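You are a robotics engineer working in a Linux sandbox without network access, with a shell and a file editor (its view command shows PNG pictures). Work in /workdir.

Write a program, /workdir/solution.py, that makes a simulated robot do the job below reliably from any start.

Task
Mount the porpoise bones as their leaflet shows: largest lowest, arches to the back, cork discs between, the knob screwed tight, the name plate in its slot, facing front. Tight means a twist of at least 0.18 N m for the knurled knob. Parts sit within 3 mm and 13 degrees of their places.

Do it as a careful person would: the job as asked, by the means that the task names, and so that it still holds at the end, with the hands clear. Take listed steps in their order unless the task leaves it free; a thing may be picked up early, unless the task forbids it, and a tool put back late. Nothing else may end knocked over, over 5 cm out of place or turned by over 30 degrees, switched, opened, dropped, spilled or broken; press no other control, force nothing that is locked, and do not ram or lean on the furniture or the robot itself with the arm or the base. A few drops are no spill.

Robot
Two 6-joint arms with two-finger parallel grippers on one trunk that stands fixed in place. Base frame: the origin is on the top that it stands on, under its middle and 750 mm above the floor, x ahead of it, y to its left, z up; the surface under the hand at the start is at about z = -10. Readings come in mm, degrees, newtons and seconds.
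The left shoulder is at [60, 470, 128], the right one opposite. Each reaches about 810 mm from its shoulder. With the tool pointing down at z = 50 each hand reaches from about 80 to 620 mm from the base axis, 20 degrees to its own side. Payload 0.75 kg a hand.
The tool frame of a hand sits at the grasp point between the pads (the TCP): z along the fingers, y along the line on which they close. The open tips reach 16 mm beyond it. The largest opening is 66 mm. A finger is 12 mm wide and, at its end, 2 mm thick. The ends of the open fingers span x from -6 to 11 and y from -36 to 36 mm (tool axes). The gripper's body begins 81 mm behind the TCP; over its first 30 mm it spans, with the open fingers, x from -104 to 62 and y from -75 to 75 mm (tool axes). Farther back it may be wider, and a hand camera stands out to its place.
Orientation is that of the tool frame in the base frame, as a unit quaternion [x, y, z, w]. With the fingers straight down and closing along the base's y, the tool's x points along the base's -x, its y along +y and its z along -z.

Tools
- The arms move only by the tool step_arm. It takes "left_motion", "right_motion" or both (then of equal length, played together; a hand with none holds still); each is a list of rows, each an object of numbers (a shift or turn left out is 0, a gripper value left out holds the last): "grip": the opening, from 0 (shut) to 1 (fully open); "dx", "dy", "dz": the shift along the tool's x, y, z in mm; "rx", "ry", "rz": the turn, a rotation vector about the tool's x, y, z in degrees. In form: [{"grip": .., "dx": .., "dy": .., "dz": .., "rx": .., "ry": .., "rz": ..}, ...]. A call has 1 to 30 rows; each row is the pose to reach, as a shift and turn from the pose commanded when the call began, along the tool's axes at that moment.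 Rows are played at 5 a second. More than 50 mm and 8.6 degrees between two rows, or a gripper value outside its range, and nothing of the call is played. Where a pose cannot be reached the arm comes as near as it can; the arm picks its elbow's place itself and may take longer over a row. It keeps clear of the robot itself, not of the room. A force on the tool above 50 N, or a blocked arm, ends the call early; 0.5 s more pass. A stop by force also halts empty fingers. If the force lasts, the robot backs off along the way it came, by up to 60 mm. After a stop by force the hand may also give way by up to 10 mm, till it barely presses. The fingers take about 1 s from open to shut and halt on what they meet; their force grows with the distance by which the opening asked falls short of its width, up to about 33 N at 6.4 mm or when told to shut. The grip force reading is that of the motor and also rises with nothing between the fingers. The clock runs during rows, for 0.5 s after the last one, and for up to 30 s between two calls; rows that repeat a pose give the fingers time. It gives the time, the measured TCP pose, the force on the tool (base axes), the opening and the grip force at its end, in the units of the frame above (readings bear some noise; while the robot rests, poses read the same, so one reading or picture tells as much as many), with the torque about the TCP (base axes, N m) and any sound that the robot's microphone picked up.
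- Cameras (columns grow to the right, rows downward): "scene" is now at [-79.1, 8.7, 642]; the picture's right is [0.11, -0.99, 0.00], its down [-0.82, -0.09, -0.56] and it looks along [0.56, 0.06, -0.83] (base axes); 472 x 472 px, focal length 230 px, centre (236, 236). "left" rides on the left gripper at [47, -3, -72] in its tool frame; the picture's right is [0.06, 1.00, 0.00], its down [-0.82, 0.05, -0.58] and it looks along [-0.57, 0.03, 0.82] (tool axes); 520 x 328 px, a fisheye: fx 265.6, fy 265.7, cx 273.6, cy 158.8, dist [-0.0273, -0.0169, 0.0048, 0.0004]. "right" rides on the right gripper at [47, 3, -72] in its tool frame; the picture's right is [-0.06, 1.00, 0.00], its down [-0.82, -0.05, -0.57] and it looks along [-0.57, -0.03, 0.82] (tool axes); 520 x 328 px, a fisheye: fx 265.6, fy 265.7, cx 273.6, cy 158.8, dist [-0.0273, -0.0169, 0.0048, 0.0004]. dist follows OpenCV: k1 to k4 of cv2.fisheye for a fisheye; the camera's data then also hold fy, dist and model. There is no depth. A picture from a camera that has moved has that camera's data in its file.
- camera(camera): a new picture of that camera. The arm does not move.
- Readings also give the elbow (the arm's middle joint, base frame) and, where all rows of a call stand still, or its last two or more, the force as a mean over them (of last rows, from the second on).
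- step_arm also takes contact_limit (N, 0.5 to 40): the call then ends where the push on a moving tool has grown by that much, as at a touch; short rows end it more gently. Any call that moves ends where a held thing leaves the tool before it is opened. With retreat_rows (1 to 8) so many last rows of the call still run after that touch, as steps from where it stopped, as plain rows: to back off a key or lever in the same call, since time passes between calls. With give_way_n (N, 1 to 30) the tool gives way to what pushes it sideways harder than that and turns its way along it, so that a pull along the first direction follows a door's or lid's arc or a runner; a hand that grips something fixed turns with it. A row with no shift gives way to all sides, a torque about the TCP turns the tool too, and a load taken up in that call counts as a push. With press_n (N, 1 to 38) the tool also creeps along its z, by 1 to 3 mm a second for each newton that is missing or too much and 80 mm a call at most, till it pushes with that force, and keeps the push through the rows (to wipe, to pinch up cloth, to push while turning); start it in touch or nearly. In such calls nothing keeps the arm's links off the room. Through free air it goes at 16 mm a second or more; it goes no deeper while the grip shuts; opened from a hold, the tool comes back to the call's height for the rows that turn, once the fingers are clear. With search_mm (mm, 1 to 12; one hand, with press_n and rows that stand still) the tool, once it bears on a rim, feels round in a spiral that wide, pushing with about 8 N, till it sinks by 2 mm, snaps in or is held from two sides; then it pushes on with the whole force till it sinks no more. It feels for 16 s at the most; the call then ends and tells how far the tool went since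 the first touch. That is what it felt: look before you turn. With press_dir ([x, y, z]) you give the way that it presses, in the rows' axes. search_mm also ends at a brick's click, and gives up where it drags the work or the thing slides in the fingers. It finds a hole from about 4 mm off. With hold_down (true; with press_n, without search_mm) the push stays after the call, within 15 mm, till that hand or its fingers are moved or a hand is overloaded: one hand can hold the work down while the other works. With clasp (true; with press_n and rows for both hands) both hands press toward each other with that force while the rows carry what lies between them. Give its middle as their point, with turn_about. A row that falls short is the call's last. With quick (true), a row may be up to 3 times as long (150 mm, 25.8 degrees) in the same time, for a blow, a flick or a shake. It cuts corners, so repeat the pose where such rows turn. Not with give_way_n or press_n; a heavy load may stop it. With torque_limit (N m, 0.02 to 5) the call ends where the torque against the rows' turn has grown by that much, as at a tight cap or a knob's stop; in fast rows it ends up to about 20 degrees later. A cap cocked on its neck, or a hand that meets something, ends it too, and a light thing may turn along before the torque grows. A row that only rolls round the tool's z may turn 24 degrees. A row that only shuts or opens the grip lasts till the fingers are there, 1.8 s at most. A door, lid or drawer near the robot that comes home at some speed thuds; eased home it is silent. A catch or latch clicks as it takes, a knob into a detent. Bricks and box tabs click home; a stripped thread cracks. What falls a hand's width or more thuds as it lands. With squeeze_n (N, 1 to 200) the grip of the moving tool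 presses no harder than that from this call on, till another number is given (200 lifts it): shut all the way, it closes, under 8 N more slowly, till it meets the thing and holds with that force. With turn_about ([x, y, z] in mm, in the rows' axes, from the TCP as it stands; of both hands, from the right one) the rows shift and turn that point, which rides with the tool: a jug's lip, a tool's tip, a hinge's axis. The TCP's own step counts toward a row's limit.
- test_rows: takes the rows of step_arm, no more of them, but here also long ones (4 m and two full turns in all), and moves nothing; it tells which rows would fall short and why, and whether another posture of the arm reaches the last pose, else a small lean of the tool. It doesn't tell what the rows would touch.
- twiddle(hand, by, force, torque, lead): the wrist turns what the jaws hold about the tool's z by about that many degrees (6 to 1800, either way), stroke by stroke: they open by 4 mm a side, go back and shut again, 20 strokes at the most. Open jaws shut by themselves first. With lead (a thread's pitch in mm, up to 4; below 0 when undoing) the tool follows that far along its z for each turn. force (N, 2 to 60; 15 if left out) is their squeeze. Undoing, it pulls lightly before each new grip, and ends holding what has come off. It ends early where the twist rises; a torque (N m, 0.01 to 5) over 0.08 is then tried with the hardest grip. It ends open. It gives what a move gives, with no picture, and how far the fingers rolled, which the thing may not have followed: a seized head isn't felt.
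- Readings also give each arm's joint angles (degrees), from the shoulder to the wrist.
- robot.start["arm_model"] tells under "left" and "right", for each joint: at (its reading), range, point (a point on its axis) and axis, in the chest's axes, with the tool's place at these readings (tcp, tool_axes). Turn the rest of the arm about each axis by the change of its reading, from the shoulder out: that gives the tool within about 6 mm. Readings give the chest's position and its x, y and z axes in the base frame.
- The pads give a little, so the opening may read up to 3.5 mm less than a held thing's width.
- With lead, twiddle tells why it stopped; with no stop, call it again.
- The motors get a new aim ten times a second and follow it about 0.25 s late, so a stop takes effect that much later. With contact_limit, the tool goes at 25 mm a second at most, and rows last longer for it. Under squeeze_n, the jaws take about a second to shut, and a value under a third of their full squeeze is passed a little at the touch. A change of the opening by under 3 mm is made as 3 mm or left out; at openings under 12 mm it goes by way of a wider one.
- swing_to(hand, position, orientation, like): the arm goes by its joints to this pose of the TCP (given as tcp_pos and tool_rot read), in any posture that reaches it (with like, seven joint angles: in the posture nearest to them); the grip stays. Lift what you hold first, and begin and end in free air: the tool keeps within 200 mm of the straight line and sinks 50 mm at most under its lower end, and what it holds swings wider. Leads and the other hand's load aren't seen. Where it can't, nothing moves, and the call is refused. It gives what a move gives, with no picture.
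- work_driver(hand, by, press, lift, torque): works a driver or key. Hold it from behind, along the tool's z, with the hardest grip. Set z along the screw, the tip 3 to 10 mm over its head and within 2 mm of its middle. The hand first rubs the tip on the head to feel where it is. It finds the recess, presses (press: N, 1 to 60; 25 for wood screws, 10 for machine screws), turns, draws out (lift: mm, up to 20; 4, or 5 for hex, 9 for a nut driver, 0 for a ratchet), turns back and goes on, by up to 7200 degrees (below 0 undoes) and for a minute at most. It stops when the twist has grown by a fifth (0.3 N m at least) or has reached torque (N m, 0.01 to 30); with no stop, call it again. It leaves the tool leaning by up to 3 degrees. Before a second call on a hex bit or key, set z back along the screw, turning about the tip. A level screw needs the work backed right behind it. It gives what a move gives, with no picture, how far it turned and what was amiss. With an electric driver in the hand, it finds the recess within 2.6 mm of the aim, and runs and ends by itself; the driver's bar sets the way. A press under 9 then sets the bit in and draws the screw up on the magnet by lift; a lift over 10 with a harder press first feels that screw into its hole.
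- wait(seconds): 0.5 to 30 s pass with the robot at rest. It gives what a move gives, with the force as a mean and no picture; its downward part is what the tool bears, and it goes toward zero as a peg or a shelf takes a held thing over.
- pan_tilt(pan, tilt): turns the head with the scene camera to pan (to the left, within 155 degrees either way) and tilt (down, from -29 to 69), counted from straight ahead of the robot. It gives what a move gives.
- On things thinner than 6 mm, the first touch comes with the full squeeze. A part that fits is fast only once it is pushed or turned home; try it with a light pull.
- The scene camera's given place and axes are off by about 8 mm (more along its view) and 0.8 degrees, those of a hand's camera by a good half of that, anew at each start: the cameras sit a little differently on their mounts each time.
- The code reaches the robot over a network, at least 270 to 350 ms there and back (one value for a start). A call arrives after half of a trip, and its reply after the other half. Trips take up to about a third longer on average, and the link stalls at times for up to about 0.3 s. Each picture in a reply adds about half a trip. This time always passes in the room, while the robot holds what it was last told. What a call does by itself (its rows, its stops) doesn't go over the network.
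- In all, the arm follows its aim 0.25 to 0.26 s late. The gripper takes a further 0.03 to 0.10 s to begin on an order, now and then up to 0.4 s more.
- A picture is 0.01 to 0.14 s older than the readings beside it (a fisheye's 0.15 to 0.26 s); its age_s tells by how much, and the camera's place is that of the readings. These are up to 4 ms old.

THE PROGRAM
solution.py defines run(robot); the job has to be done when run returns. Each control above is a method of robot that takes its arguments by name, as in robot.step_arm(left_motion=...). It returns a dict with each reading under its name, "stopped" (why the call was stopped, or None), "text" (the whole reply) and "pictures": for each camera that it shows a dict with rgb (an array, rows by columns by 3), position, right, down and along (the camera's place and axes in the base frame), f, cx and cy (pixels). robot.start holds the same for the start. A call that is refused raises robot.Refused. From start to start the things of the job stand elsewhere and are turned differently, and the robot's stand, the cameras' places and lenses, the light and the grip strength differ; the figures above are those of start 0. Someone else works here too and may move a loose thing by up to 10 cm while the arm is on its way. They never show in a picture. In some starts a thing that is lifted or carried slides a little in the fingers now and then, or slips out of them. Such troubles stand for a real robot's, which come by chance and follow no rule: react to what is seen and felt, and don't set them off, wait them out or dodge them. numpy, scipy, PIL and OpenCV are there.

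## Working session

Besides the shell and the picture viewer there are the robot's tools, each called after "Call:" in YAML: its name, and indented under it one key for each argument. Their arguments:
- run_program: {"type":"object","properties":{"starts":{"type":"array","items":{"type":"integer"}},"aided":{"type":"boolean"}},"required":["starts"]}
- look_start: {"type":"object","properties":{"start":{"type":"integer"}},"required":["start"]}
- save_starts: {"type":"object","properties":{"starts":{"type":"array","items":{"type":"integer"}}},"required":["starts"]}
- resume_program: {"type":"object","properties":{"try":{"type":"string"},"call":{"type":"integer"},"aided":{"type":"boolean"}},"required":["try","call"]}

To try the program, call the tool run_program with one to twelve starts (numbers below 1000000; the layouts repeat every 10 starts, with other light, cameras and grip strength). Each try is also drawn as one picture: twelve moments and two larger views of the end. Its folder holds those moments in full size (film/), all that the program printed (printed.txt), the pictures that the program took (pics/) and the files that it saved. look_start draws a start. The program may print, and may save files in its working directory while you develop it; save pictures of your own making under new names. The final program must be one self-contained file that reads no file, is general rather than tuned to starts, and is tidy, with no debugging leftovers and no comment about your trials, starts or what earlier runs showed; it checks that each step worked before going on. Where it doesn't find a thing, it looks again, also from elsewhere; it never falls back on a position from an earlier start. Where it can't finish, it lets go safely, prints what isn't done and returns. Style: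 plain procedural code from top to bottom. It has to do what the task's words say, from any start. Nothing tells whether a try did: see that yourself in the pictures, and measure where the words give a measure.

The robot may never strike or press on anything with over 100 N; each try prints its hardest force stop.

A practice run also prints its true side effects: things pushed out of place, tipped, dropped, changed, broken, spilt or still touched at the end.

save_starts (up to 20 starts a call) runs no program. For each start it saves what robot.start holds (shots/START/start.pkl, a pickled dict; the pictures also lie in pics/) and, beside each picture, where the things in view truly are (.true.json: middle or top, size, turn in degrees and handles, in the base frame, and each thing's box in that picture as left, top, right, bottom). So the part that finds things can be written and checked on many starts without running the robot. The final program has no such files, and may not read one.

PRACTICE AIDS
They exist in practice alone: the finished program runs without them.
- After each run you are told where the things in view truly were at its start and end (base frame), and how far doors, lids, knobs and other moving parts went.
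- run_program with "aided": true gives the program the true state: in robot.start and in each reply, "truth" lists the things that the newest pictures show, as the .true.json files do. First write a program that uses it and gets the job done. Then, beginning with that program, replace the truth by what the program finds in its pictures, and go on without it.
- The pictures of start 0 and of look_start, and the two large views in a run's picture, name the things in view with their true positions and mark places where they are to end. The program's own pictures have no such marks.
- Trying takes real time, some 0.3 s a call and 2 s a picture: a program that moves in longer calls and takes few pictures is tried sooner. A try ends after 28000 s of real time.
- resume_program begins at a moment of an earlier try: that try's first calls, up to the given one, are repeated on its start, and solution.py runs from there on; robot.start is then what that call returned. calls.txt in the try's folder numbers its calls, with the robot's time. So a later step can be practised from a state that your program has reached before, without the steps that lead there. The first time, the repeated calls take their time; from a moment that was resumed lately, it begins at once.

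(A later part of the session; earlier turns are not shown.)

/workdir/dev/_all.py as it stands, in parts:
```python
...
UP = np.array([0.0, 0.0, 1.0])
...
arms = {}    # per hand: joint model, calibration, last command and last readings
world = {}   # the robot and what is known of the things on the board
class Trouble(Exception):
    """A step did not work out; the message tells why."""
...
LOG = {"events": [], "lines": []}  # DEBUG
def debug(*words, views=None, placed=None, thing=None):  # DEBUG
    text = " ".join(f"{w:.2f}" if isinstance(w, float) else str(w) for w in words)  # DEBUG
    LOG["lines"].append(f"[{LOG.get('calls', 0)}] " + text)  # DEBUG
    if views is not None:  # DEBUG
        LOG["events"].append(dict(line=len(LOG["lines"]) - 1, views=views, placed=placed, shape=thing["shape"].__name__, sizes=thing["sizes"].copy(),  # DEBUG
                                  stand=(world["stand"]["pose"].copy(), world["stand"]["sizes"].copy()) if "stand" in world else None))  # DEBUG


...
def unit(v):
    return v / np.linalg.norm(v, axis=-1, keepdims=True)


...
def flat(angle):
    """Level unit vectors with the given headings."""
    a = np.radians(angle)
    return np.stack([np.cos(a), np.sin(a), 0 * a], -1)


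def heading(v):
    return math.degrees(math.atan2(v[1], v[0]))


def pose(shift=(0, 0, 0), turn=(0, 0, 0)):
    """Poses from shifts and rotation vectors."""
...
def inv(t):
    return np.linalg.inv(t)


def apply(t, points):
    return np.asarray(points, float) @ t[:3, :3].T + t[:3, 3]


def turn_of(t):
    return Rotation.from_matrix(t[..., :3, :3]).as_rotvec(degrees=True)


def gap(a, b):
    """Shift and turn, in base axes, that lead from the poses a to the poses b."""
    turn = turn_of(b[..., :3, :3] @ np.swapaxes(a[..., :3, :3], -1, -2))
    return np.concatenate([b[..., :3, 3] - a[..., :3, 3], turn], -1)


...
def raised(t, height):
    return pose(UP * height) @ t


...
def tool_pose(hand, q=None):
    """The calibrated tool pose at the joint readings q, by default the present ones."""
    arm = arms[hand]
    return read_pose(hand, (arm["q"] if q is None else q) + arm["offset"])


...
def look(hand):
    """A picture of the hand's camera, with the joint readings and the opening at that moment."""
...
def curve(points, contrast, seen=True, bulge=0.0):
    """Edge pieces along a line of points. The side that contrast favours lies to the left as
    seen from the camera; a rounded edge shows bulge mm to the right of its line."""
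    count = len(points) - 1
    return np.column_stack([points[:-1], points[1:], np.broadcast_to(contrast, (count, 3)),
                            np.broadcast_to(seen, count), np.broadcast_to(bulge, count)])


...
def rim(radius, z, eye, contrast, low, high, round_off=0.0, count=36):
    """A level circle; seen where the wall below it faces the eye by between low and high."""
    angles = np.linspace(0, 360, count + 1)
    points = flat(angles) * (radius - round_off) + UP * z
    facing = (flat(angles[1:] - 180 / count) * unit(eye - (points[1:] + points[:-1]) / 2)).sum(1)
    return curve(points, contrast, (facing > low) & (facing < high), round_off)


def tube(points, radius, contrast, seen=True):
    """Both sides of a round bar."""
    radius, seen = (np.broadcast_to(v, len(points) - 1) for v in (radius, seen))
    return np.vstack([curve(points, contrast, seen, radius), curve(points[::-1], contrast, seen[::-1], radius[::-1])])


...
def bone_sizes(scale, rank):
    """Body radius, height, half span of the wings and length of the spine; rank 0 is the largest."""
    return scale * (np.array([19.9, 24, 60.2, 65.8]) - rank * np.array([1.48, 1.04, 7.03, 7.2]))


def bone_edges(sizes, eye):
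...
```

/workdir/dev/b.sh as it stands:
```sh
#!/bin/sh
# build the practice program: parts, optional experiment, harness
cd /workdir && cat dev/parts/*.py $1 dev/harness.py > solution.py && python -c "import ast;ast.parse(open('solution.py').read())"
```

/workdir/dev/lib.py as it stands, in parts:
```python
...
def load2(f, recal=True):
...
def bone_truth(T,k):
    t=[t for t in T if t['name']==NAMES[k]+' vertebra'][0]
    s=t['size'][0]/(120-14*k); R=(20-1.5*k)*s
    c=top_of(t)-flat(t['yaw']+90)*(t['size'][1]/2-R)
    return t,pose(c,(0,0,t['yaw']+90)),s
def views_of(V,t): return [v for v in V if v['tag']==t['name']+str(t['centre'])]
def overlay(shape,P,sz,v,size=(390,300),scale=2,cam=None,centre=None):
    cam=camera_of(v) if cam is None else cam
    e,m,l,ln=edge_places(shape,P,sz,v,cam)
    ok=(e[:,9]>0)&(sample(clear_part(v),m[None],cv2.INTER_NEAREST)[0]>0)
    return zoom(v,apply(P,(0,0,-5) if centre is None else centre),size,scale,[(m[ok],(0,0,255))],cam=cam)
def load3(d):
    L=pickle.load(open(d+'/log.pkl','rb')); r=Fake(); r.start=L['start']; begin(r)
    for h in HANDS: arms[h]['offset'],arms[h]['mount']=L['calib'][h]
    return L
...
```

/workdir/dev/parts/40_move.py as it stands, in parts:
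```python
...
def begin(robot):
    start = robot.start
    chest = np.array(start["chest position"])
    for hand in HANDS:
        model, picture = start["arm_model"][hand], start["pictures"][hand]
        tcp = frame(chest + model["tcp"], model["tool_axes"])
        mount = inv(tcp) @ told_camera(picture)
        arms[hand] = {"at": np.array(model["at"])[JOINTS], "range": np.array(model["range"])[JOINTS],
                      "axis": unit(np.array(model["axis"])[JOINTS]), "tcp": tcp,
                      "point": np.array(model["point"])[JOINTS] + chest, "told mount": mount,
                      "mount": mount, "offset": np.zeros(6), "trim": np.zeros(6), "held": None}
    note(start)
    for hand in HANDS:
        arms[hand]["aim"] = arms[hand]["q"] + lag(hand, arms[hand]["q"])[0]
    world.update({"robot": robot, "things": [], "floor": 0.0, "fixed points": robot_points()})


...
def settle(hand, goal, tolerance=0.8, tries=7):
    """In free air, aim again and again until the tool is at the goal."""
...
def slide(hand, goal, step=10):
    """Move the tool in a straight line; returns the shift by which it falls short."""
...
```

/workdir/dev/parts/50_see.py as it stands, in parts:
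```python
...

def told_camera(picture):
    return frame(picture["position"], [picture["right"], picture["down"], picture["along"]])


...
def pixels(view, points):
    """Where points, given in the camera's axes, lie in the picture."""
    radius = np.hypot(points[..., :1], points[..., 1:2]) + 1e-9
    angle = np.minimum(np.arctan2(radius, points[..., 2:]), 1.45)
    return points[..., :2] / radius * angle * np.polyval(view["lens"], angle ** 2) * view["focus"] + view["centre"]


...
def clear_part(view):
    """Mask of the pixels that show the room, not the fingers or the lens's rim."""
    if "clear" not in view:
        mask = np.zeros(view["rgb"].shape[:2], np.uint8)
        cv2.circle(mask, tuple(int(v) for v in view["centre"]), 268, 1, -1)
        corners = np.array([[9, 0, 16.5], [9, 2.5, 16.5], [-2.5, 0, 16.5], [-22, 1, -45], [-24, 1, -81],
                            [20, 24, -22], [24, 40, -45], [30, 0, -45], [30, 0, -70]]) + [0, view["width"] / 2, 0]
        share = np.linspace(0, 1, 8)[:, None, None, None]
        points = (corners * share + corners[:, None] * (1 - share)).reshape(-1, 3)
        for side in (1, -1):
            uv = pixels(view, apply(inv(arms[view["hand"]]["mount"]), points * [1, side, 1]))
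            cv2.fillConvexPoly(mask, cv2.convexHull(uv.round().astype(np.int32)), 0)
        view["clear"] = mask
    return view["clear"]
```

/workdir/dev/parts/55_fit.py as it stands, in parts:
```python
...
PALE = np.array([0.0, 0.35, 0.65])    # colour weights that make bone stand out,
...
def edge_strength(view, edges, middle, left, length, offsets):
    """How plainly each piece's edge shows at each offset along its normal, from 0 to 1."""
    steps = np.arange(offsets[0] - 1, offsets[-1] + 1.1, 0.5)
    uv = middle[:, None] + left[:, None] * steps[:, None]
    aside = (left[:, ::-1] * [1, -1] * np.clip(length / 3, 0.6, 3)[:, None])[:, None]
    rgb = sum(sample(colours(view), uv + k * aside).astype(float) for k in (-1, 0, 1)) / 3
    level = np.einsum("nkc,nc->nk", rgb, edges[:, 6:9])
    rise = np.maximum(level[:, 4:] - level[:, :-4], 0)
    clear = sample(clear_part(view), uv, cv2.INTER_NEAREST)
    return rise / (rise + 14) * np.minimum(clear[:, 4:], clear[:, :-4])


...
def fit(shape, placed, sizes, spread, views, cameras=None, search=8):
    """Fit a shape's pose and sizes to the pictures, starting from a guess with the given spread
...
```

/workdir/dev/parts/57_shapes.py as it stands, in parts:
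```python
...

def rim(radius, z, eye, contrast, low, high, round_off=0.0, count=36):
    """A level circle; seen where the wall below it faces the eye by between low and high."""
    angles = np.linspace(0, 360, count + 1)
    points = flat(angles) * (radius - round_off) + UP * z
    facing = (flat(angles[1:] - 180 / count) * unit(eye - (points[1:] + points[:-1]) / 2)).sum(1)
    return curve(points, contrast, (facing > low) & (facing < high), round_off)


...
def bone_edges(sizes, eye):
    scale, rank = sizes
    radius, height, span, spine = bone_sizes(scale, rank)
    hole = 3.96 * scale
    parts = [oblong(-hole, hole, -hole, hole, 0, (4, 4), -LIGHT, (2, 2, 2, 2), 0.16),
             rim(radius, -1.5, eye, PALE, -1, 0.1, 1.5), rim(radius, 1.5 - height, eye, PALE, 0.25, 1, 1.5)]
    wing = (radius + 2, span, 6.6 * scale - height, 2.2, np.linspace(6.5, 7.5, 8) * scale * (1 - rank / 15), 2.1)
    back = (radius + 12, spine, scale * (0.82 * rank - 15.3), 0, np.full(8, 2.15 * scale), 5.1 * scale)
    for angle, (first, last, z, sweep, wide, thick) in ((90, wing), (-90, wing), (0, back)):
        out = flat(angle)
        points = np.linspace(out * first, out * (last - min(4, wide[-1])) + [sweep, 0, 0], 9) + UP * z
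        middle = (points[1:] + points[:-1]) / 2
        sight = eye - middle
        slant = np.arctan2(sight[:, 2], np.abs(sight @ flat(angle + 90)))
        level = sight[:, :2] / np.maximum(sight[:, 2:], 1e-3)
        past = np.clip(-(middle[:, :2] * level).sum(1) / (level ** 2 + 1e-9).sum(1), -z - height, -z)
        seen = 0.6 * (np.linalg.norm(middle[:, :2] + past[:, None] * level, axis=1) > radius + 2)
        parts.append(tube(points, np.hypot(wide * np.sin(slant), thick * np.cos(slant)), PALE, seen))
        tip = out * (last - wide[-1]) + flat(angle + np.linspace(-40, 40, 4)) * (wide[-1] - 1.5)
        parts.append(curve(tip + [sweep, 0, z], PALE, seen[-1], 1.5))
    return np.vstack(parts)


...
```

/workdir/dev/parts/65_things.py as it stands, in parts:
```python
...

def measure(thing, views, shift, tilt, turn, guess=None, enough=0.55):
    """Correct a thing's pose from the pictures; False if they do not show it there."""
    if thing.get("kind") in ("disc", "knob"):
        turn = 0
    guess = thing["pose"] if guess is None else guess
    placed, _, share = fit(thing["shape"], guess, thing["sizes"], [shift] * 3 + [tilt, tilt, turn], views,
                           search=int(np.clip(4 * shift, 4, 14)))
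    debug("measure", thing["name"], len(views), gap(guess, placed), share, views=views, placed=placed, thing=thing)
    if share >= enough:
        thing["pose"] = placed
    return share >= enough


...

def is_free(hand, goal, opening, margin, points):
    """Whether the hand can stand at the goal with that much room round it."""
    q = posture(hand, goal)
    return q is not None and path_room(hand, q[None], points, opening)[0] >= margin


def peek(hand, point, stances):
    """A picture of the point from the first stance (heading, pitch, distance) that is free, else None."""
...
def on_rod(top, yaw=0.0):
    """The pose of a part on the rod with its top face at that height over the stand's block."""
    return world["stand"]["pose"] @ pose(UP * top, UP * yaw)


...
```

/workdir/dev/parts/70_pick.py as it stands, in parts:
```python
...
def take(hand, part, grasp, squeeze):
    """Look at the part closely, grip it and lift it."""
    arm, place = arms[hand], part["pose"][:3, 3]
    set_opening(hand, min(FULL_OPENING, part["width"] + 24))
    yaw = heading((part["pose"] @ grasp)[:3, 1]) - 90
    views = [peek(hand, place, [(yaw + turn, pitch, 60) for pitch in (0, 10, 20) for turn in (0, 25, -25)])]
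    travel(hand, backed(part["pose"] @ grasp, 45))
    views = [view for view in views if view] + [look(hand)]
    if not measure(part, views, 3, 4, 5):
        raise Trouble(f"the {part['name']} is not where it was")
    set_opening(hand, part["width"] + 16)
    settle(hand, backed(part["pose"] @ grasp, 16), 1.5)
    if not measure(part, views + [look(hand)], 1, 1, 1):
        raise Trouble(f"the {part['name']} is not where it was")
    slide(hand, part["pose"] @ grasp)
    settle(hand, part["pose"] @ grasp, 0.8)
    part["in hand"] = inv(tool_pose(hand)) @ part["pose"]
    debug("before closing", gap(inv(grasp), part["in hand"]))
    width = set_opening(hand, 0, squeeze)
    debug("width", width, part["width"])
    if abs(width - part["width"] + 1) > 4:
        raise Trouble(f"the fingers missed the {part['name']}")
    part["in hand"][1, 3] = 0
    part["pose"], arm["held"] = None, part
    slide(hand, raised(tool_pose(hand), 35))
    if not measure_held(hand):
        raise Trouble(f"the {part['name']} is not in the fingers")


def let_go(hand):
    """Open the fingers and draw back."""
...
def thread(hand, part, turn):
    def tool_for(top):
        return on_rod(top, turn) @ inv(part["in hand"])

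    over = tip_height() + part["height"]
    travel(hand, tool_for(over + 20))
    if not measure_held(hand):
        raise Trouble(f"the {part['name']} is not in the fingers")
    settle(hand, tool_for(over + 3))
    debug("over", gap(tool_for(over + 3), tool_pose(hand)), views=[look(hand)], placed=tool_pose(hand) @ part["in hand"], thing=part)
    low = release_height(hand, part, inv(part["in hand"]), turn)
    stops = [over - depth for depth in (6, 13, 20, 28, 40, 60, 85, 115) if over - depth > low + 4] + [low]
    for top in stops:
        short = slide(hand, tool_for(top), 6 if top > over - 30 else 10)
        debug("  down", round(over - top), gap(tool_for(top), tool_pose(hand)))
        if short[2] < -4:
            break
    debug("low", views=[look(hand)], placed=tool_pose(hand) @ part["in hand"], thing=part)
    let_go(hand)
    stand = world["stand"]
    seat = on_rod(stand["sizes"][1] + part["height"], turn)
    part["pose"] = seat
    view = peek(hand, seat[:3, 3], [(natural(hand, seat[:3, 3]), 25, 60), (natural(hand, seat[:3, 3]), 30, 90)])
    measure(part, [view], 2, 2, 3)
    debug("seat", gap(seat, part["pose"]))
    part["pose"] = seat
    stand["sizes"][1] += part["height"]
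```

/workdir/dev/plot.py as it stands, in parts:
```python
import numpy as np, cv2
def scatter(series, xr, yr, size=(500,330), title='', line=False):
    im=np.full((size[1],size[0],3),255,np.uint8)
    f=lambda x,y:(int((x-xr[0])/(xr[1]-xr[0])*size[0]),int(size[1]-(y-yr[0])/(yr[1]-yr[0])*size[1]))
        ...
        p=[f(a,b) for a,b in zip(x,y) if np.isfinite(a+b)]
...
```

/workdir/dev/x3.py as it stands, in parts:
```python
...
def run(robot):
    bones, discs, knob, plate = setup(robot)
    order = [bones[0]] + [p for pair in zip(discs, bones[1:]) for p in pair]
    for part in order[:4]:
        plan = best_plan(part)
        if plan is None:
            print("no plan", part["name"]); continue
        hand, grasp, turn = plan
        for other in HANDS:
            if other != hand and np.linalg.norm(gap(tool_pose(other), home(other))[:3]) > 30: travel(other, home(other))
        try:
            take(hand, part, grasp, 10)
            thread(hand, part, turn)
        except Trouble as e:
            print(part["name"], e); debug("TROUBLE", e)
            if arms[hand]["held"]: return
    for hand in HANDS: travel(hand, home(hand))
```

View /workdir/v/m1.png

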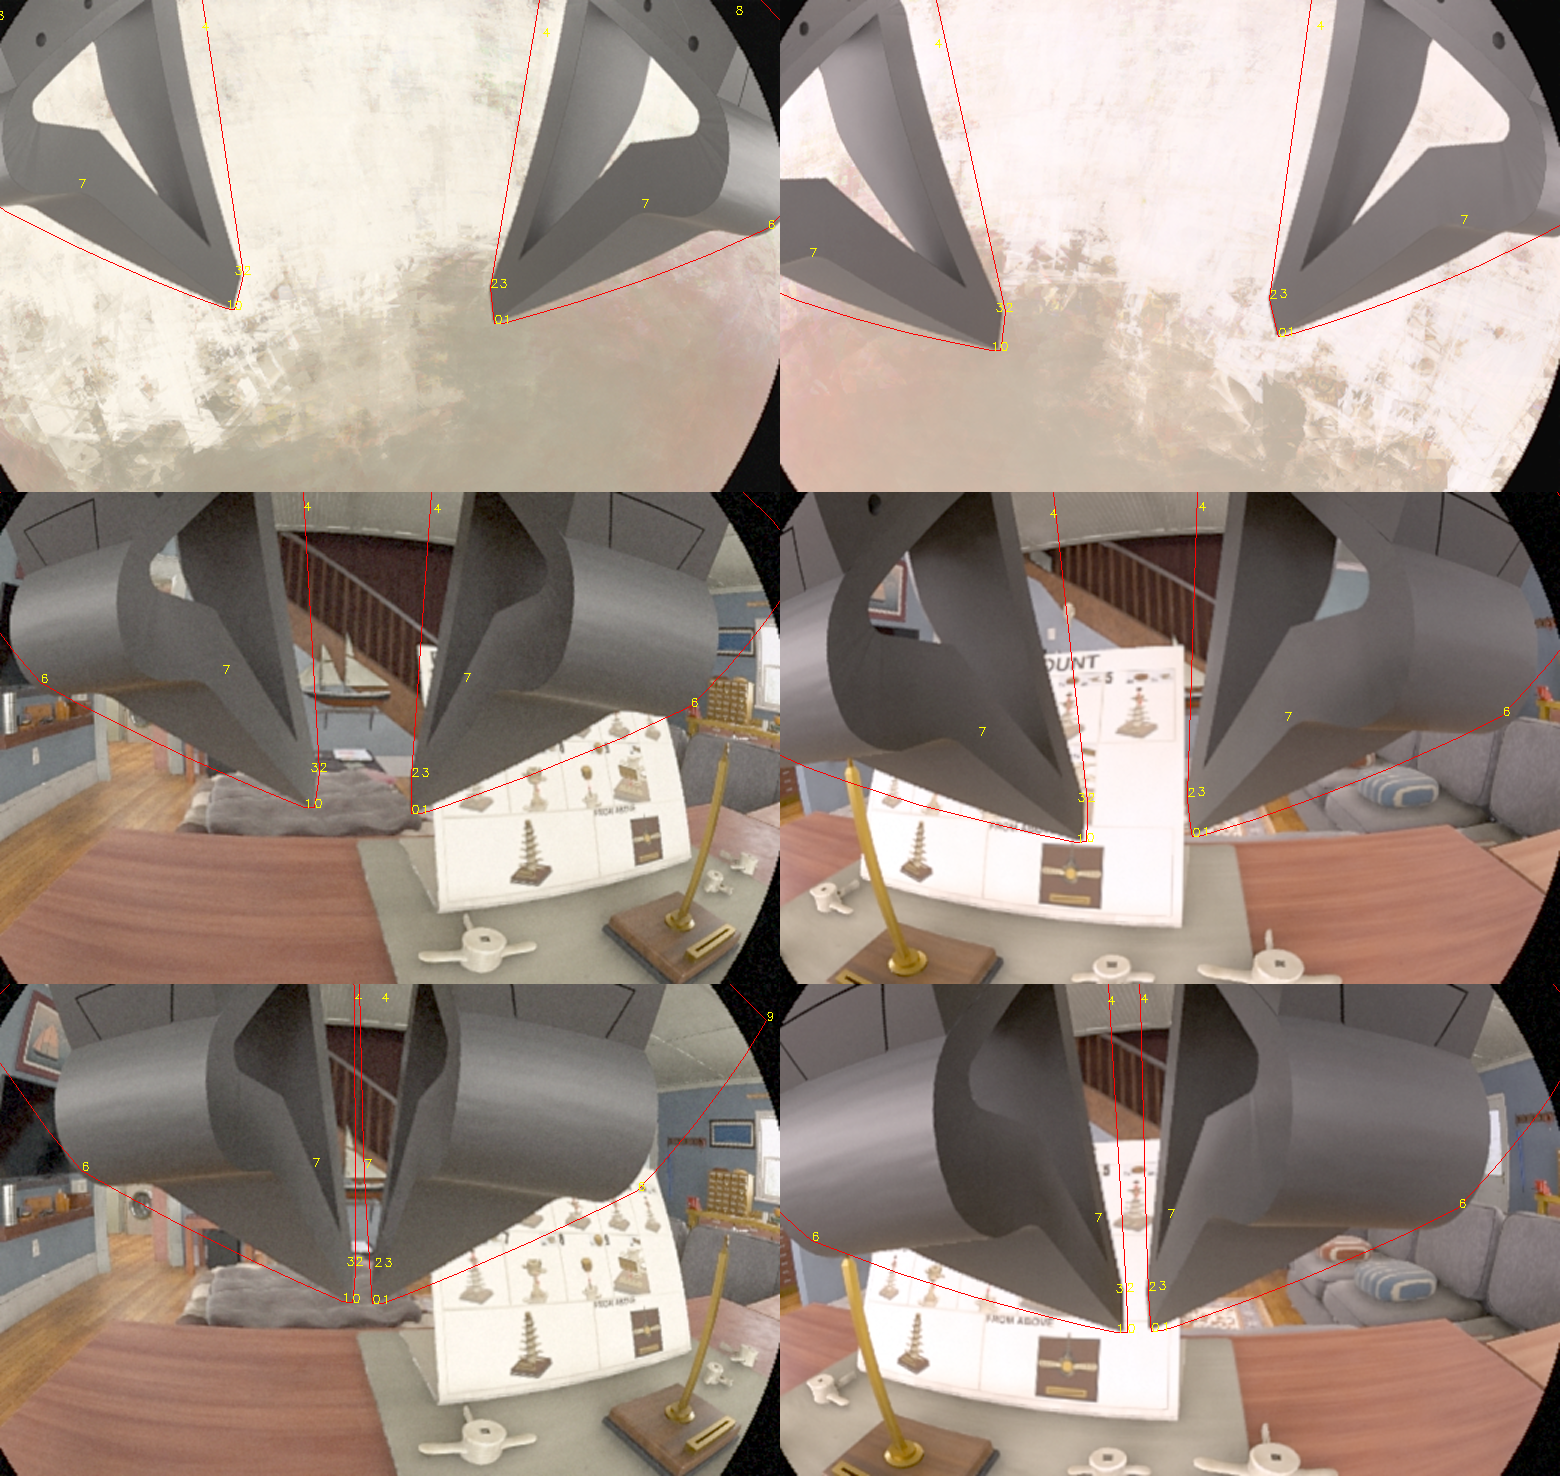

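```bash
cd /workdir && python - <<'E'
p='dev/parts/50_see.py'; s=open(p).read()
a=s.index('        corners = np.array([[9, 0, 16.5]'); b=s.index('        view["clear"] = mask')
s=s[:a]+'''        share = np.linspace(0, 1, 8)[:, None, None, None]
        for corners in FINGER_PIECES + [0, view["width"] / 2, 0]:
            points = (corners * share + corners[:, None] * (1 - share)).reshape(-1, 3)
            for side in (1, -1):
                uv = pixels(view, apply(inv(arms[view["hand"]]["mount"]), points * [1, side, 1]))
                cv2.fillConvexPoly(mask, cv2.convexHull(uv.round().astype(np.int32)), 0)
'''+s[b:]
s=s.replace('''def told_camera''','''# Corners of a finger's tip and of its root in the tool frame, with the hand shut.
FINGER_PIECES = np.array([
    [[8.7, 0, 16.4], [8.7, 2, 16.4], [-2.2, 0, 16.4], [-20, 3, -45], [-24, 4, -81], [25.5, 20, -45]],
    [[25.5, 32, -45], [25.5, 2, -45], [25.5, 2, -70], [25.5, 36, -70], [-24, 4, -81], [-20, 36, -45]]])


def told_camera''',1)
open(p,'w').write(s)
p='dev/parts/55_fit.py'; s=open(p).read()
s=s.replace('''    level = np.einsum("nkc,nc->nk", rgb, edges[:, 6:9])
    rise = np.maximum(level[:, 4:] - level[:, :-4], 0)
''','''    change = rgb[:, 4:] - rgb[:, :-4]
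    rise = np.maximum(np.einsum("nkc,nc->nk", change, edges[:, 6:9]),
                      view.get("any edge", 0) * np.linalg.norm(change, axis=2))
''')
open(p,'w').write(s)
E
cat > dev/t9.py <<'E'
from lib import *
def prof(sizes,eye):
    s,k=sizes[:2]; R,H,_,_=bone_sizes(s,k); r=sizes[2:9]
    pts=np.linspace(-0.15*H,-0.85*H,8)[:,None]*UP
    return np.vstack([bone_edges(sizes[:2],eye),tube(pts,r*R,PALE,math.hypot(*eye[:2])>0.9*eye[2]),rim(R-sizes[9],sizes[10],eye,-PALE,0.3,1)])
out=[]
for st in (10,18):
  V,T=load2('runs/011_start%d/log.pkl'%st)
  for k in range(6):
    t,P,s=bone_truth(T,k); W=views_of(V,t)
    P1,s1,sh=fit(bone_edges,P,np.array([s,k]),[4,4,4,6,6,3],W,search=12)
    s1=np.concatenate([s1,[.95,.92,.89,.88,.89,.92,.95,1.8,0]])
    for _ in range(2): P1,s1,sh=fit(prof,P1,s1,[.2,.2,.2,.3,.3,.3,0,0]+[.04]*7+[1,.5],W,search=4)
    print(st,k,s1,round(sh,2))
    if k in(0,3,5): out+=[overlay(prof,P1,s1,v) for v in (W[-3],W[-1])]
tiles(out,4,'v/m1.png')
E
python dev/t9.py
```

```text
10 0 [ 1.    0.    1.03  1.04  0.96  0.94  0.96  0.96  0.98  1.97 -0.24] 0.88
10 1 [ 1.    1.    1.02  1.    0.95  0.92  0.91  0.98  0.97  1.86 -0.73] 0.91
10 2 [ 1.    2.    1.02  0.98  0.96  0.95  0.93  0.93  0.98  1.49 -0.05] 0.93
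10 3 [ 1.    3.    1.02  1.01  0.99  0.96  0.94  0.95  0.98  1.43 -0.2 ] 0.89
10 4 [ 1.    4.    1.01  1.    0.97  0.94  0.91  0.93  0.96  1.49 -0.28] 0.89
10 5 [ 1.    5.    1.02  1.01  0.98  0.92  0.93  0.94  0.97  1.64 -0.3 ] 0.91
18 0 [1.11 0.   1.04 1.01 0.92 0.96 0.96 0.97 1.   1.58 0.13] 0.85
18 1 [ 1.11  1.    1.01  0.99  0.94  0.92  0.89  0.98  0.98  1.97 -0.38] 0.88
18 2 [ 1.11  2.    1.02  0.99  0.95  0.94  0.95  0.94  0.96  1.73 -0.08] 0.89
18 3 [1.12 3.   1.02 1.03 1.01 0.99 0.94 0.94 0.99 1.55 0.02] 0.89
18 4 [ 1.11  4.    1.04  1.03  1.01  0.97  0.93  0.94  0.97  1.57 -0.26] 0.85
18 5 [ 1.12  5.    1.01  1.01  0.99  0.96  0.91  0.93  0.98  1.82 -0.14] 0.89
```

View /workdir/v/m1.png

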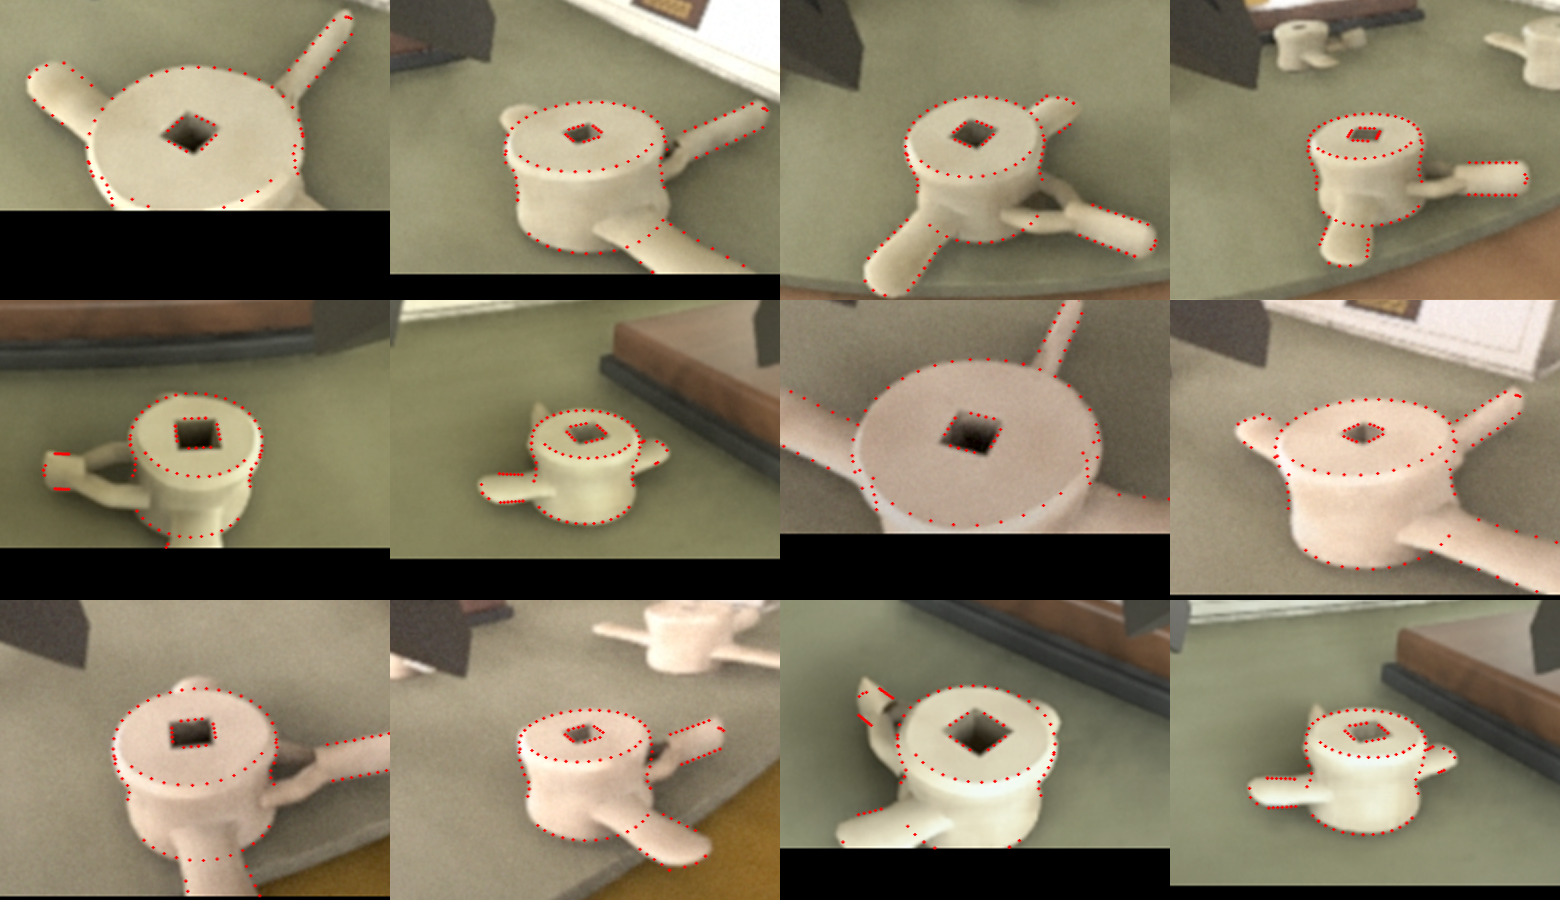

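```bash
cd /workdir && python - <<'E'
p='dev/parts/57_shapes.py'; s=open(p).read()
s=s.replace('''def rim(radius, z, eye, contrast, low, high, round_off=0.0, count=36):
    """A level circle; seen where the wall below it faces the eye by between low and high."""
    angles = np.linspace(0, 360, count + 1)
    points = flat(angles) * (radius - round_off) + UP * z
    facing = (flat(angles[1:] - 180 / count) * unit(eye - (points[1:] + points[:-1]) / 2)).sum(1)
    return curve(points, contrast, (facing > low) & (facing < high), round_off)
''','''def rim(radius, z, eye, contrast, low, high, round_off=0.0, count=36, worth=1.0):
    """A level circle; seen where the wall below it faces the eye by between low and high."""
    angles = np.linspace(0, 360, count + 1)
    points = flat(angles) * np.reshape(radius - round_off, (-1, 1)) + UP * z
    facing = (flat(angles[1:] - 180 / count) * unit(eye - (points[1:] + points[:-1]) / 2)).sum(1)
    return curve(points, contrast, worth * ((facing > low) & (facing < high)), round_off)
''')
open(p,'w').write(s)
E
cat > dev/t9.py <<'E'
from lib import *
A=np.radians(np.linspace(0,360,37))
def prof(sizes,eye):
    s,k=sizes[:2]; R,H,_,_=bone_sizes(s,k); c=sizes[2:7]; d=sizes[7:12]
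    f=lambda c:R*(1+sum(c[n]*np.cos(n*A) for n in range(5))/100)
    e=bone_edges(sizes[:2],eye)
    e[16:52]=rim(f(c),-sizes[12],eye,PALE,-1,0.1,1.5); e[52:88]=rim(f(d),sizes[13]-H,eye,PALE,0.25,1,1.5)
    return np.vstack([e,rim(f(c)-sizes[14],sizes[15],eye,-PALE,0.3,1,worth=.5)])
out=[];S=[]
for st in (10,18,3):
  V,T=load2('runs/011_start%d/log.pkl'%st)
  for k in range(6):
    t,P,s=bone_truth(T,k); W=views_of(V,t); s={10:1.0,18:1.11,3:.965}[st]
    P1,s1,sh=fit(bone_edges,P,np.array([s,k]),[4,4,4,6,6,3],W,search=12)
    s1=np.concatenate([s1,np.zeros(10),[1.5,1.5,1.7,-.2]])
    for _ in range(3): P1,s1,sh=fit(prof,P1,s1,[.3,.3,.3,1,1,.5,0,0]+[1.5]*10+[.4,.4,.3,.3],W,search=3)
    print(st,k,s1,turn_of(inv(P)@P1),round(sh,2)); S.append(s1)
print(np.mean(S,0)); print(np.std(S,0))
E
python dev/t9.py
```

```text
10 0 [ 1.    0.    0.17 -0.12 -0.06 -1.86  0.05  0.52  2.07  0.92 -1.65  0.47  1.82  1.78  1.67 -0.24] [-0.05  0.9   0.78] 0.94
10 1 [ 1.    1.    0.39 -0.21 -0.59 -0.85  0.38  0.29  0.18 -0.11 -0.45 -0.7   1.92  1.47  1.61 -0.45] [-0.14  0.93  0.49] 0.93
10 2 [ 1.    2.    0.97 -0.27 -0.87  0.98  1.01  0.74 -0.47 -0.06  1.04 -0.51  1.97  1.37  1.76 -0.12] [-0.24  0.61  0.26] 0.93
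10 3 [ 1.    3.    1.21 -0.43  0.17  1.95 -0.23  1.02  0.73  0.97  1.32 -0.42  1.94  1.72  1.65 -0.15] [-0.21  0.77  0.64] 0.91
10 4 [ 1.    4.    1.26  0.01 -0.24  1.58  0.03  1.09  1.19  1.41  1.18 -0.61  1.84  1.5   1.63 -0.18] [-0.04  0.94  0.78] 0.9
10 5 [ 1.    5.    1.45  0.12  0.07 -0.46 -0.28  0.76  0.74 -1.27 -0.42  1.35  1.94  1.39  1.74 -0.22] [-0.11  1.27  0.57] 0.92
18 0 [ 1.11  0.    0.37 -0.23 -0.15 -2.04 -0.22  0.63  1.22  1.26 -1.87 -0.17  1.91  1.88  1.77 -0.13] [-0.08  0.37  0.25] 0.93
18 1 [ 1.11  1.    0.5  -0.21 -0.67 -0.88  0.43 -0.33  1.21 -0.49 -1.21 -0.02  1.99  1.51  1.77 -0.17] [-0.09  0.42  0.15] 0.91
18 2 [ 1.11  2.    1.21  0.05 -0.72  0.77  0.89  0.45  2.29 -1.03  0.43  1.37  2.04  1.61  1.94 -0.02] [-0.03  0.27  0.02] 0.88
18 3 [ 1.11  3.    1.15 -0.64 -0.11  2.03  0.09  1.79  1.25  0.35  1.56  0.16  2.01  1.75  1.73  0.04] [-0.1   0.4   0.05] 0.92
18 4 [ 1.11  4.    0.79 -1.05 -0.32  1.49  0.01  1.6   1.55  0.84  0.63  0.1   1.83  1.41  1.81 -0.17] [-0.27  0.42  0.11] 0.89
18 5 [ 1.11  5.    1.28  0.   -0.14 -0.54 -0.09  1.14  1.35 -0.38 -0.41  1.32  2.    1.54  1.81 -0.11] [-0.08  0.63  0.16] 0.92
3 0 [ 0.96  0.    0.59 -0.2   0.13 -1.5   0.04  0.19  1.92  1.48 -0.48 -0.    1.98  1.5   1.59 -0.29] [10.21  2.07 -0.44] 0.91
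3 1 [ 0.96  1.   -0.42 -0.23 -0.37 -0.9   0.66 -0.44  1.62  1.66 -0.3  -0.11  1.71  1.33  1.57 -0.45] [ 0.34  1.1  -0.34] 0.92
3 2 [ 0.96  2.   -0.41  2.12 -0.35  0.49  0.23 -0.55  0.81  1.23  0.63 -0.36  1.78  1.21  1.77 -0.05] [11.64  3.89  0.24] 0.92
3 3 [ 0.96  3.    1.06  0.72 -0.12  1.96 -0.2   0.7   1.15  1.78  1.26 -0.81  2.01  1.43  1.73 -0.16] [ 1.65 -3.38 -0.48] 0.95
3 4 [ 0.96  4.    1.19  1.6   0.32  0.97  0.05  1.3   0.96  1.29  1.25 -1.14  1.9   1.61  1.74  0.06] [-0.61 -0.11 -0.36] 0.91
3 5 [ 0.96  5.    1.35 -0.74 -0.23 -0.91 -0.39  1.14  1.78 -1.19 -0.13  1.95  1.9   1.45  1.7  -0.2 ] [0.05 1.07 0.15] 0.92
[ 1.02  2.5   0.78  0.02 -0.24  0.13  0.14  0.67  1.2   0.48  0.13  0.1   1.92  1.53  1.72 -0.17]
[0.06 1.71 0.56 0.75 0.31 1.34 0.39 0.64 0.65 1.   1.03 0.84 0.09 0.17 0.09 0.13]
```

```bash
cd /workdir && python - <<'E'
p='dev/parts/57_shapes.py'; s=open(p).read()
s=s.replace('''             rim(radius, -1.5, eye, PALE, -1, 0.1, 1.5), rim(radius, 1.5 - height, eye, PALE, 0.25, 1, 1.5)]
''','''             rim(radius + 0.1, -1.9, eye, PALE, -1, 0.1, 1.5), rim(radius + 0.1, 1.5 - height, eye, PALE, 0.25, 1, 1.5),
             rim(radius - 1.6, -0.2, eye, -PALE, 0.3, 1, worth=0.4),
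             tube(np.linspace(-0.5, -0.85, 4)[:, None] * height * UP, radius * np.array([0.93, 0.94, 0.97]), PALE,
                  0.6 * (math.hypot(*eye[:2]) > 1.3 * eye[2]))]
''')
s=s.replace('scale * (0.82 * rank - 15.3)','scale * (0.86 * rank - 15.8)')
open(p,'w').write(s)
p='dev/parts/65_things.py'; s=open(p).read()
a=s.index('def measure(thing'); b=s.index('def is_free')
s=s[:a]+'''def levelled(t):
    return pose(t[:3, 3], UP * heading(t[:3, 0]))


def tilt_of(t):
    return math.degrees(math.acos(min(1.0, t[2, 2])))


def looseness(thing, shift, tilt, turn):
    """The spread for a fit; a round thing shows no turn about its axis."""
    return [shift] * 3 + [tilt, tilt, turn * (thing.get("kind") not in ("disc", "knob"))]


def measure(thing, views, shift, tilt, turn, enough=0.55):
    """Correct a lying thing's pose from the pictures; False if they do not show it there."""
    shape, sizes = thing["shape"], thing["sizes"]
    placed, _, share = fit(shape, thing["pose"], sizes, looseness(thing, shift, tilt, turn), views,
                           search=int(np.clip(4 * shift, 4, 14)))
    if tilt and tilt_of(placed) < 2.6:
        placed, _, share = fit(shape, levelled(placed), sizes, looseness(thing, 0.7, 0, 1), views, search=4)
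    debug("measure", thing["name"], len(views), gap(thing["pose"], placed), share, views=views, placed=placed, thing=thing)
    if share >= enough:
        thing["pose"] = placed
    return share >= enough


def measure_held(hand, view, shift=0.3, tilt=0.3):
    """Correct the place of the held thing between the fingers; False if it does not show there."""
    arm = arms[hand]
    thing, view["any edge"] = arm["held"], 0.4
    near, far = (fit(thing["shape"], thing["in hand"], thing["sizes"], looseness(thing, *spread), [view],
                     [arm["mount"]], search) for spread, search in (((shift, tilt, tilt), 4), ((2.5, 6, 5), 14)))
    placed, _, share = far if far[2] > near[2] + 0.1 else near
    debug("held", thing["name"], gap(thing["in hand"], placed), near[2], far[2], gap(thing["in hand"], far[0]), views=[view], placed=tool_pose(hand, view["q"]) @ placed, thing=thing)
    if share > 0.5:
        thing["in hand"] = placed
    return share > 0.5


def measure_stand(views, shift=1.5, turn=1.5):
    """Follow the stand on the board, with all that it carries; False if it does not show there."""
    stand = world["stand"]
    placed, _, share = fit(stand_edges, stand["pose"], stand["sizes"], [shift, shift, 0, 0, 0, turn], views,
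                           search=int(np.clip(5 * shift, 4, 14)))
    debug("stand", gap(stand["pose"], placed), share, views=views, placed=placed, thing=stand)
    if share > 0.4:
        for thing in world["mounted"]:
            thing["pose"] = placed @ inv(stand["pose"]) @ thing["pose"]
        stand["pose"] = placed
    return share > 0.4


'''+s[b:]
open(p,'w').write(s)
p='dev/parts/70_pick.py'; s=open(p).read()
s=s.replace('''    part["pose"], arm["held"] = None, part
    slide(hand, raised(tool_pose(hand), 35))
    if not measure_held(hand):
''','''    part["pose"], arm["held"] = None, part
    if not measure_held(hand, look(hand), 0.7, 0.7):
        raise Trouble(f"the {part['name']} is not in the fingers")
    slide(hand, raised(tool_pose(hand), 35))
    if not measure_held(hand, look(hand)):
''')
s=s.replace('''    if not measure_held(hand):
        raise Trouble(f"the {part['name']} is not in the fingers")
    settle(hand, tool_for(over + 3))
    debug("over", gap(tool_for(over + 3), tool_pose(hand)), views=[look(hand)], placed=tool_pose(hand) @ part["in hand"], thing=part)
''','''    view = look(hand)
    if not measure_held(hand, view):
        raise Trouble(f"the {part['name']} is not in the fingers")
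    measure_stand([view], 0.5, 0)
    settle(hand, tool_for(over + 3))
''')
a=s.index('        if short[2] < -4:')
s=s[:a]+'''        if short[2] < -7:
            break
    debug("low", views=[look(hand)], placed=tool_pose(hand) @ part["in hand"], thing=part)
    let_go(hand)
    stand = world["stand"]
    stand["sizes"][1] += part["height"]
    part["pose"] = on_rod(stand["sizes"][1], turn)
    world["mounted"].append(part)
    views = [look(hand)]
    yaw = heading(tool_pose(hand)[:3, 1]) - 90
    views.append(peek(hand, on_rod(0.4 * stand["sizes"][1])[:3, 3], [(yaw + turn, pitch, 110 + far) for far in (0, 30) for pitch in (30, 40) for turn in (0, 15, -15)]))
    views = [view for view in views if view]
    measure_stand(views)
    for view in views:
        view["any edge"] = 0.4
    seat = part["pose"]
    placed, _, share = fit(part["shape"], seat, part["sizes"], [0.3, 0.3, 2, 0, 0, 3 * (part["kind"] == "bone")], views)
    debug("seat", gap(seat, placed), share, views=views, placed=placed, thing=part)
'''
open(p,'w').write(s)
p='dev/parts/40_move.py'; s=open(p).read()
s=s.replace('"things": [], "floor"','"things": [], "mounted": [], "floor"')
open(p,'w').write(s)
E
sed -i 's/order\[:4\]/order/' dev/x3.py; dev/b.sh dev/x3.py; cat > dev/t10.py <<'E'
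from lib import *
L=load3('runs/012_start10'); ev={e['line']+1:e for e in L['events']}
for base,ls in ((22,(22,23,24,30)),(38,(38,39))):
    e=ev[base]; v=e['views'][0]; h=v['hand']; ih=inv(tool_pose(h,v['q']))@e['placed']
    th=dict(name='x',shape=globals()[e['shape']],sizes=e['sizes'],kind='bone' if base==22 else 'disc'); arms[h]['held']=th
    for l in ls:
        th['in hand']=ih; measure_held(h,ev[l]['views'][0]); print(LOG['lines'][-1])
E
python dev/t10.py
```

```text
[0] held x [-0.05  0.03  0.06 -0.04 -0.06 -0.02] 0.79 0.78 [-0.11  0.03  0.18 -0.51 -0.31 -0.13]
[0] held x [-0.04  0.08  0.09 -0.11  0.03  0.19] 0.79 0.78 [-0.18  0.05  0.31  0.12  0.33  0.46]
[0] held x [ 0.01  0.05  0.05 -0.12  0.1   0.23] 0.83 0.86 [ 0.04  0.03 -0.05  0.26  0.77  0.68]
[0] held x [-0.05  0.09  0.13 -0.18  0.04  0.22] 0.78 0.77 [-0.18 -0.13  0.16 -1.18  0.42  0.38]
[0] held x [ 0.07  0.1   0.04 -0.01  0.04  0.01] 0.94 0.90 [ 0.23  0.11 -0.4  -0.12  0.68  0.08]
[0] held x [ 0.1   0.12  0.08 -0.03  0.07  0.02] 0.97 0.94 [ 0.2   0.12 -0.23 -0.2   0.78  0.13]
```

Call:
run_program:
  starts: [10,18,12]
  aided: true

```text
start 10: the program ran to its end; ended at 783 s after 479 calls; force stops 0; side effects: none; picture: runs/013_start10/film.png
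truly, at the start (base frame, mm): largest vertebra middle [414.0, -162.0, 8.0], turned -84.0 degrees; cork disc middle [191.0, 98.0, 7.0], turned -88.0 degrees; second largest vertebra middle [395.0, 231.0, 8.0], turned -94.0 degrees; cork disc middle [193.0, 50.0, 7.0], turned -88.0 degrees; third largest vertebra middle [261.0, 284.0, 7.0], turned -144.0 degrees; cork disc middle [195.0, 2.0, 7.0], turned -88.0 degrees; third smallest vertebra middle [293.0, -224.0, 7.0], turned -123.0 degrees; cork disc middle [197.0, -47.0, 7.0], turned -88.0 degrees; second smallest vertebra middle [302.0, -75.0, 6.0], turned -81.0 degrees; cork disc middle [199.0, -95.0, 7.0], turned -88.0 degrees; smallest vertebra middle [325.0, 137.0, 6.0], turned -93.0 degrees; name plate middle [182.0, 205.0, 9.0], turned -88.0 degrees; knurled knob middle [193.0, -164.0, 6.0], turned -33.0 degrees; bone display stand middle [320.0, 31.0, 95.0], turned -88.0 degrees; tail bone project board middle [407.0, 35.0, -3.0], turned -88.0 degrees; tail bone leaflet middle [558.0, 41.0, 122.0], turned -88.0 degrees
truly, at the end (base frame, mm): largest vertebra middle [349.0, 32.0, 39.0], turned -88.0 degrees; cork disc middle [325.0, 31.0, 159.0], turned -117.0 degrees; second largest vertebra middle [346.0, 32.0, 67.0], turned -88.0 degrees; cork disc middle [325.0, 30.0, 134.0], turned -117.0 degrees; third largest vertebra middle [343.0, 32.0, 95.0], turned -88.0 degrees; cork disc middle [325.0, 31.0, 108.0], turned -127.0 degrees; third smallest vertebra middle [340.0, 32.0, 121.0], turned -87.0 degrees; second smallest vertebra middle [337.0, 31.0, 147.0], turned -87.0 degrees; smallest vertebra middle [334.0, 31.0, 172.0], turned -88.0 degrees; name plate middle [183.0, 205.0, 9.0], turned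 -88.0 degrees; knurled knob middle [194.0, -165.0, 6.0], turned -33.0 degrees

start 18: the program ran to its end; ended at 436 s after 230 calls; force stops 0; side effects: none; picture: runs/013_start18/film.png
truly, at the start (base frame, mm): largest vertebra middle [417.0, -325.0, 15.0], turned -90.0 degrees; cork disc middle [205.0, -9.0, 14.0], turned -94.0 degrees; second largest vertebra middle [447.0, 111.0, 15.0], turned -100.0 degrees; cork disc middle [201.0, -62.0, 14.0], turned -94.0 degrees; third largest vertebra middle [329.0, 126.0, 14.0], turned -171.0 degrees; cork disc middle [197.0, -116.0, 14.0], turned -94.0 degrees; third smallest vertebra middle [284.0, -379.0, 14.0], turned -106.0 degrees; cork disc middle [193.0, -170.0, 14.0], turned -94.0 degrees; second smallest vertebra middle [305.0, -214.0, 13.0], turned -87.0 degrees; cork disc middle [189.0, -223.0, 14.0], turned -94.0 degrees; smallest vertebra middle [357.0, 17.0, 13.0], turned -99.0 degrees; name plate middle [209.0, 110.0, 17.0], turned -94.0 degrees; knurled knob middle [183.0, -288.0, 13.0], turned 40.0 degrees; bone display stand middle [339.0, -100.0, 112.0], turned -94.0 degrees; tail bone project board middle [435.0, -107.0, 4.0], turned -94.0 degrees; tail bone leaflet middle [603.0, -120.0, 128.0], turned -94.0 degrees
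truly, at the end (base frame, mm): largest vertebra middle [370.0, -102.0, 50.0], turned -94.0 degrees; cork disc middle [205.0, -9.0, 14.0], turned -94.0 degrees; second largest vertebra middle [367.0, -102.0, 82.0], turned -94.0 degrees; cork disc middle [201.0, -63.0, 14.0], turned -94.0 degrees; third largest vertebra middle [329.0, 126.0, 14.0], turned -171.0 degrees; cork disc middle [197.0, -116.0, 14.0], turned -94.0 degrees; third smallest vertebra middle [284.0, -379.0, 14.0], turned -106.0 degrees; cork disc middle [192.0, -159.0, 14.0], turned -108.0 degrees; second smallest vertebra middle [305.0, -214.0, 13.0], turned -87.0 degrees; smallest vertebra middle [357.0, 17.0, 13.0], turned -99.0 degrees; name plate middle [209.0, 110.0, 17.0], turned -94.0 degrees; knurled knob middle [183.0, -288.0, 13.0], turned 40.0 degrees; bone display stand middle [339.0, -100.0, 112.0], turned -94.0 degrees; tail bone project board middle [435.0, -107.0, 4.0], turned -94.0 degrees; tail bone leaflet middle [603.0, -120.0, 128.0], turned -94.0 degrees
cork disc 2 the left arm stopped: stopped in row 11 (left hand): the held thing left the tool; the commanded pose is now the measured one

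start 12: the program ran to its end; ended at 153 s after 87 calls; force stops 0; side effects: none; picture: runs/013_start12/film.png
truly, at the start (base frame, mm): largest vertebra middle [477.0, -180.0, 14.0], turned -88.0 degrees; cork disc middle [265.0, 34.0, 12.0], turned -89.0 degrees; second largest vertebra middle [435.0, 196.0, 13.0], turned 91.0 degrees; cork disc middle [266.0, -14.0, 12.0], turned -89.0 degrees; third largest vertebra middle [325.0, 194.0, 12.0], turned 97.0 degrees; cork disc middle [267.0, -61.0, 12.0], turned -89.0 degrees; third smallest vertebra middle [328.0, -313.0, 12.0], turned 176.0 degrees; cork disc middle [268.0, -109.0, 12.0], turned -89.0 degrees; second smallest vertebra middle [316.0, -180.0, 12.0], turned -109.0 degrees; cork disc middle [270.0, -157.0, 12.0], turned -89.0 degrees; smallest vertebra middle [397.0, 70.0, 11.0], turned -94.0 degrees; name plate middle [258.0, 139.0, 15.0], turned -89.0 degrees; knurled knob middle [243.0, -224.0, 12.0], turned 24.0 degrees; bone display stand middle [391.0, -34.0, 99.0], turned -89.0 degrees
truly, at the end (base frame, mm): largest vertebra middle [477.0, -180.0, 14.0], turned -88.0 degrees; cork disc middle [265.0, 34.0, 12.0], turned -89.0 degrees; second largest vertebra middle [435.0, 196.0, 13.0], turned 91.0 degrees; cork disc middle [266.0, -14.0, 12.0], turned -89.0 degrees; third largest vertebra middle [325.0, 194.0, 12.0], turned 97.0 degrees; cork disc middle [267.0, -61.0, 12.0], turned -89.0 degrees; third smallest vertebra middle [328.0, -313.0, 12.0], turned 176.0 degrees; cork disc middle [268.0, -109.0, 12.0], turned -89.0 degrees; second smallest vertebra middle [316.0, -180.0, 12.0], turned -109.0 degrees; cork disc middle [270.0, -157.0, 12.0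], turned -89.0 degrees; smallest vertebra middle [397.0, 70.0, 11.0], turned -94.0 degrees; name plate middle [258.0, 139.0, 15.0], turned -89.0 degrees; knurled knob middle [243.0, -224.0, 12.0], turned 24.0 degrees
Traceback (most recent call last):
  File "solution.py", line 1148, in run
    inner_run(Counted(robot))
    ~~~~~~~~~^^^^^^^^^^^^^^^^
  File "solution.py", line 1115, in run
    bones, discs, knob, plate = setup(robot)
                                ~~~~~^^^^^^^
  File "solution.py", line 1093, in setup
    t = get("leaflet")[0]; sx, sy, sz = t["size"]
        ~~~~~~~~~~~~~~^^^
IndexError: list index out of range
```

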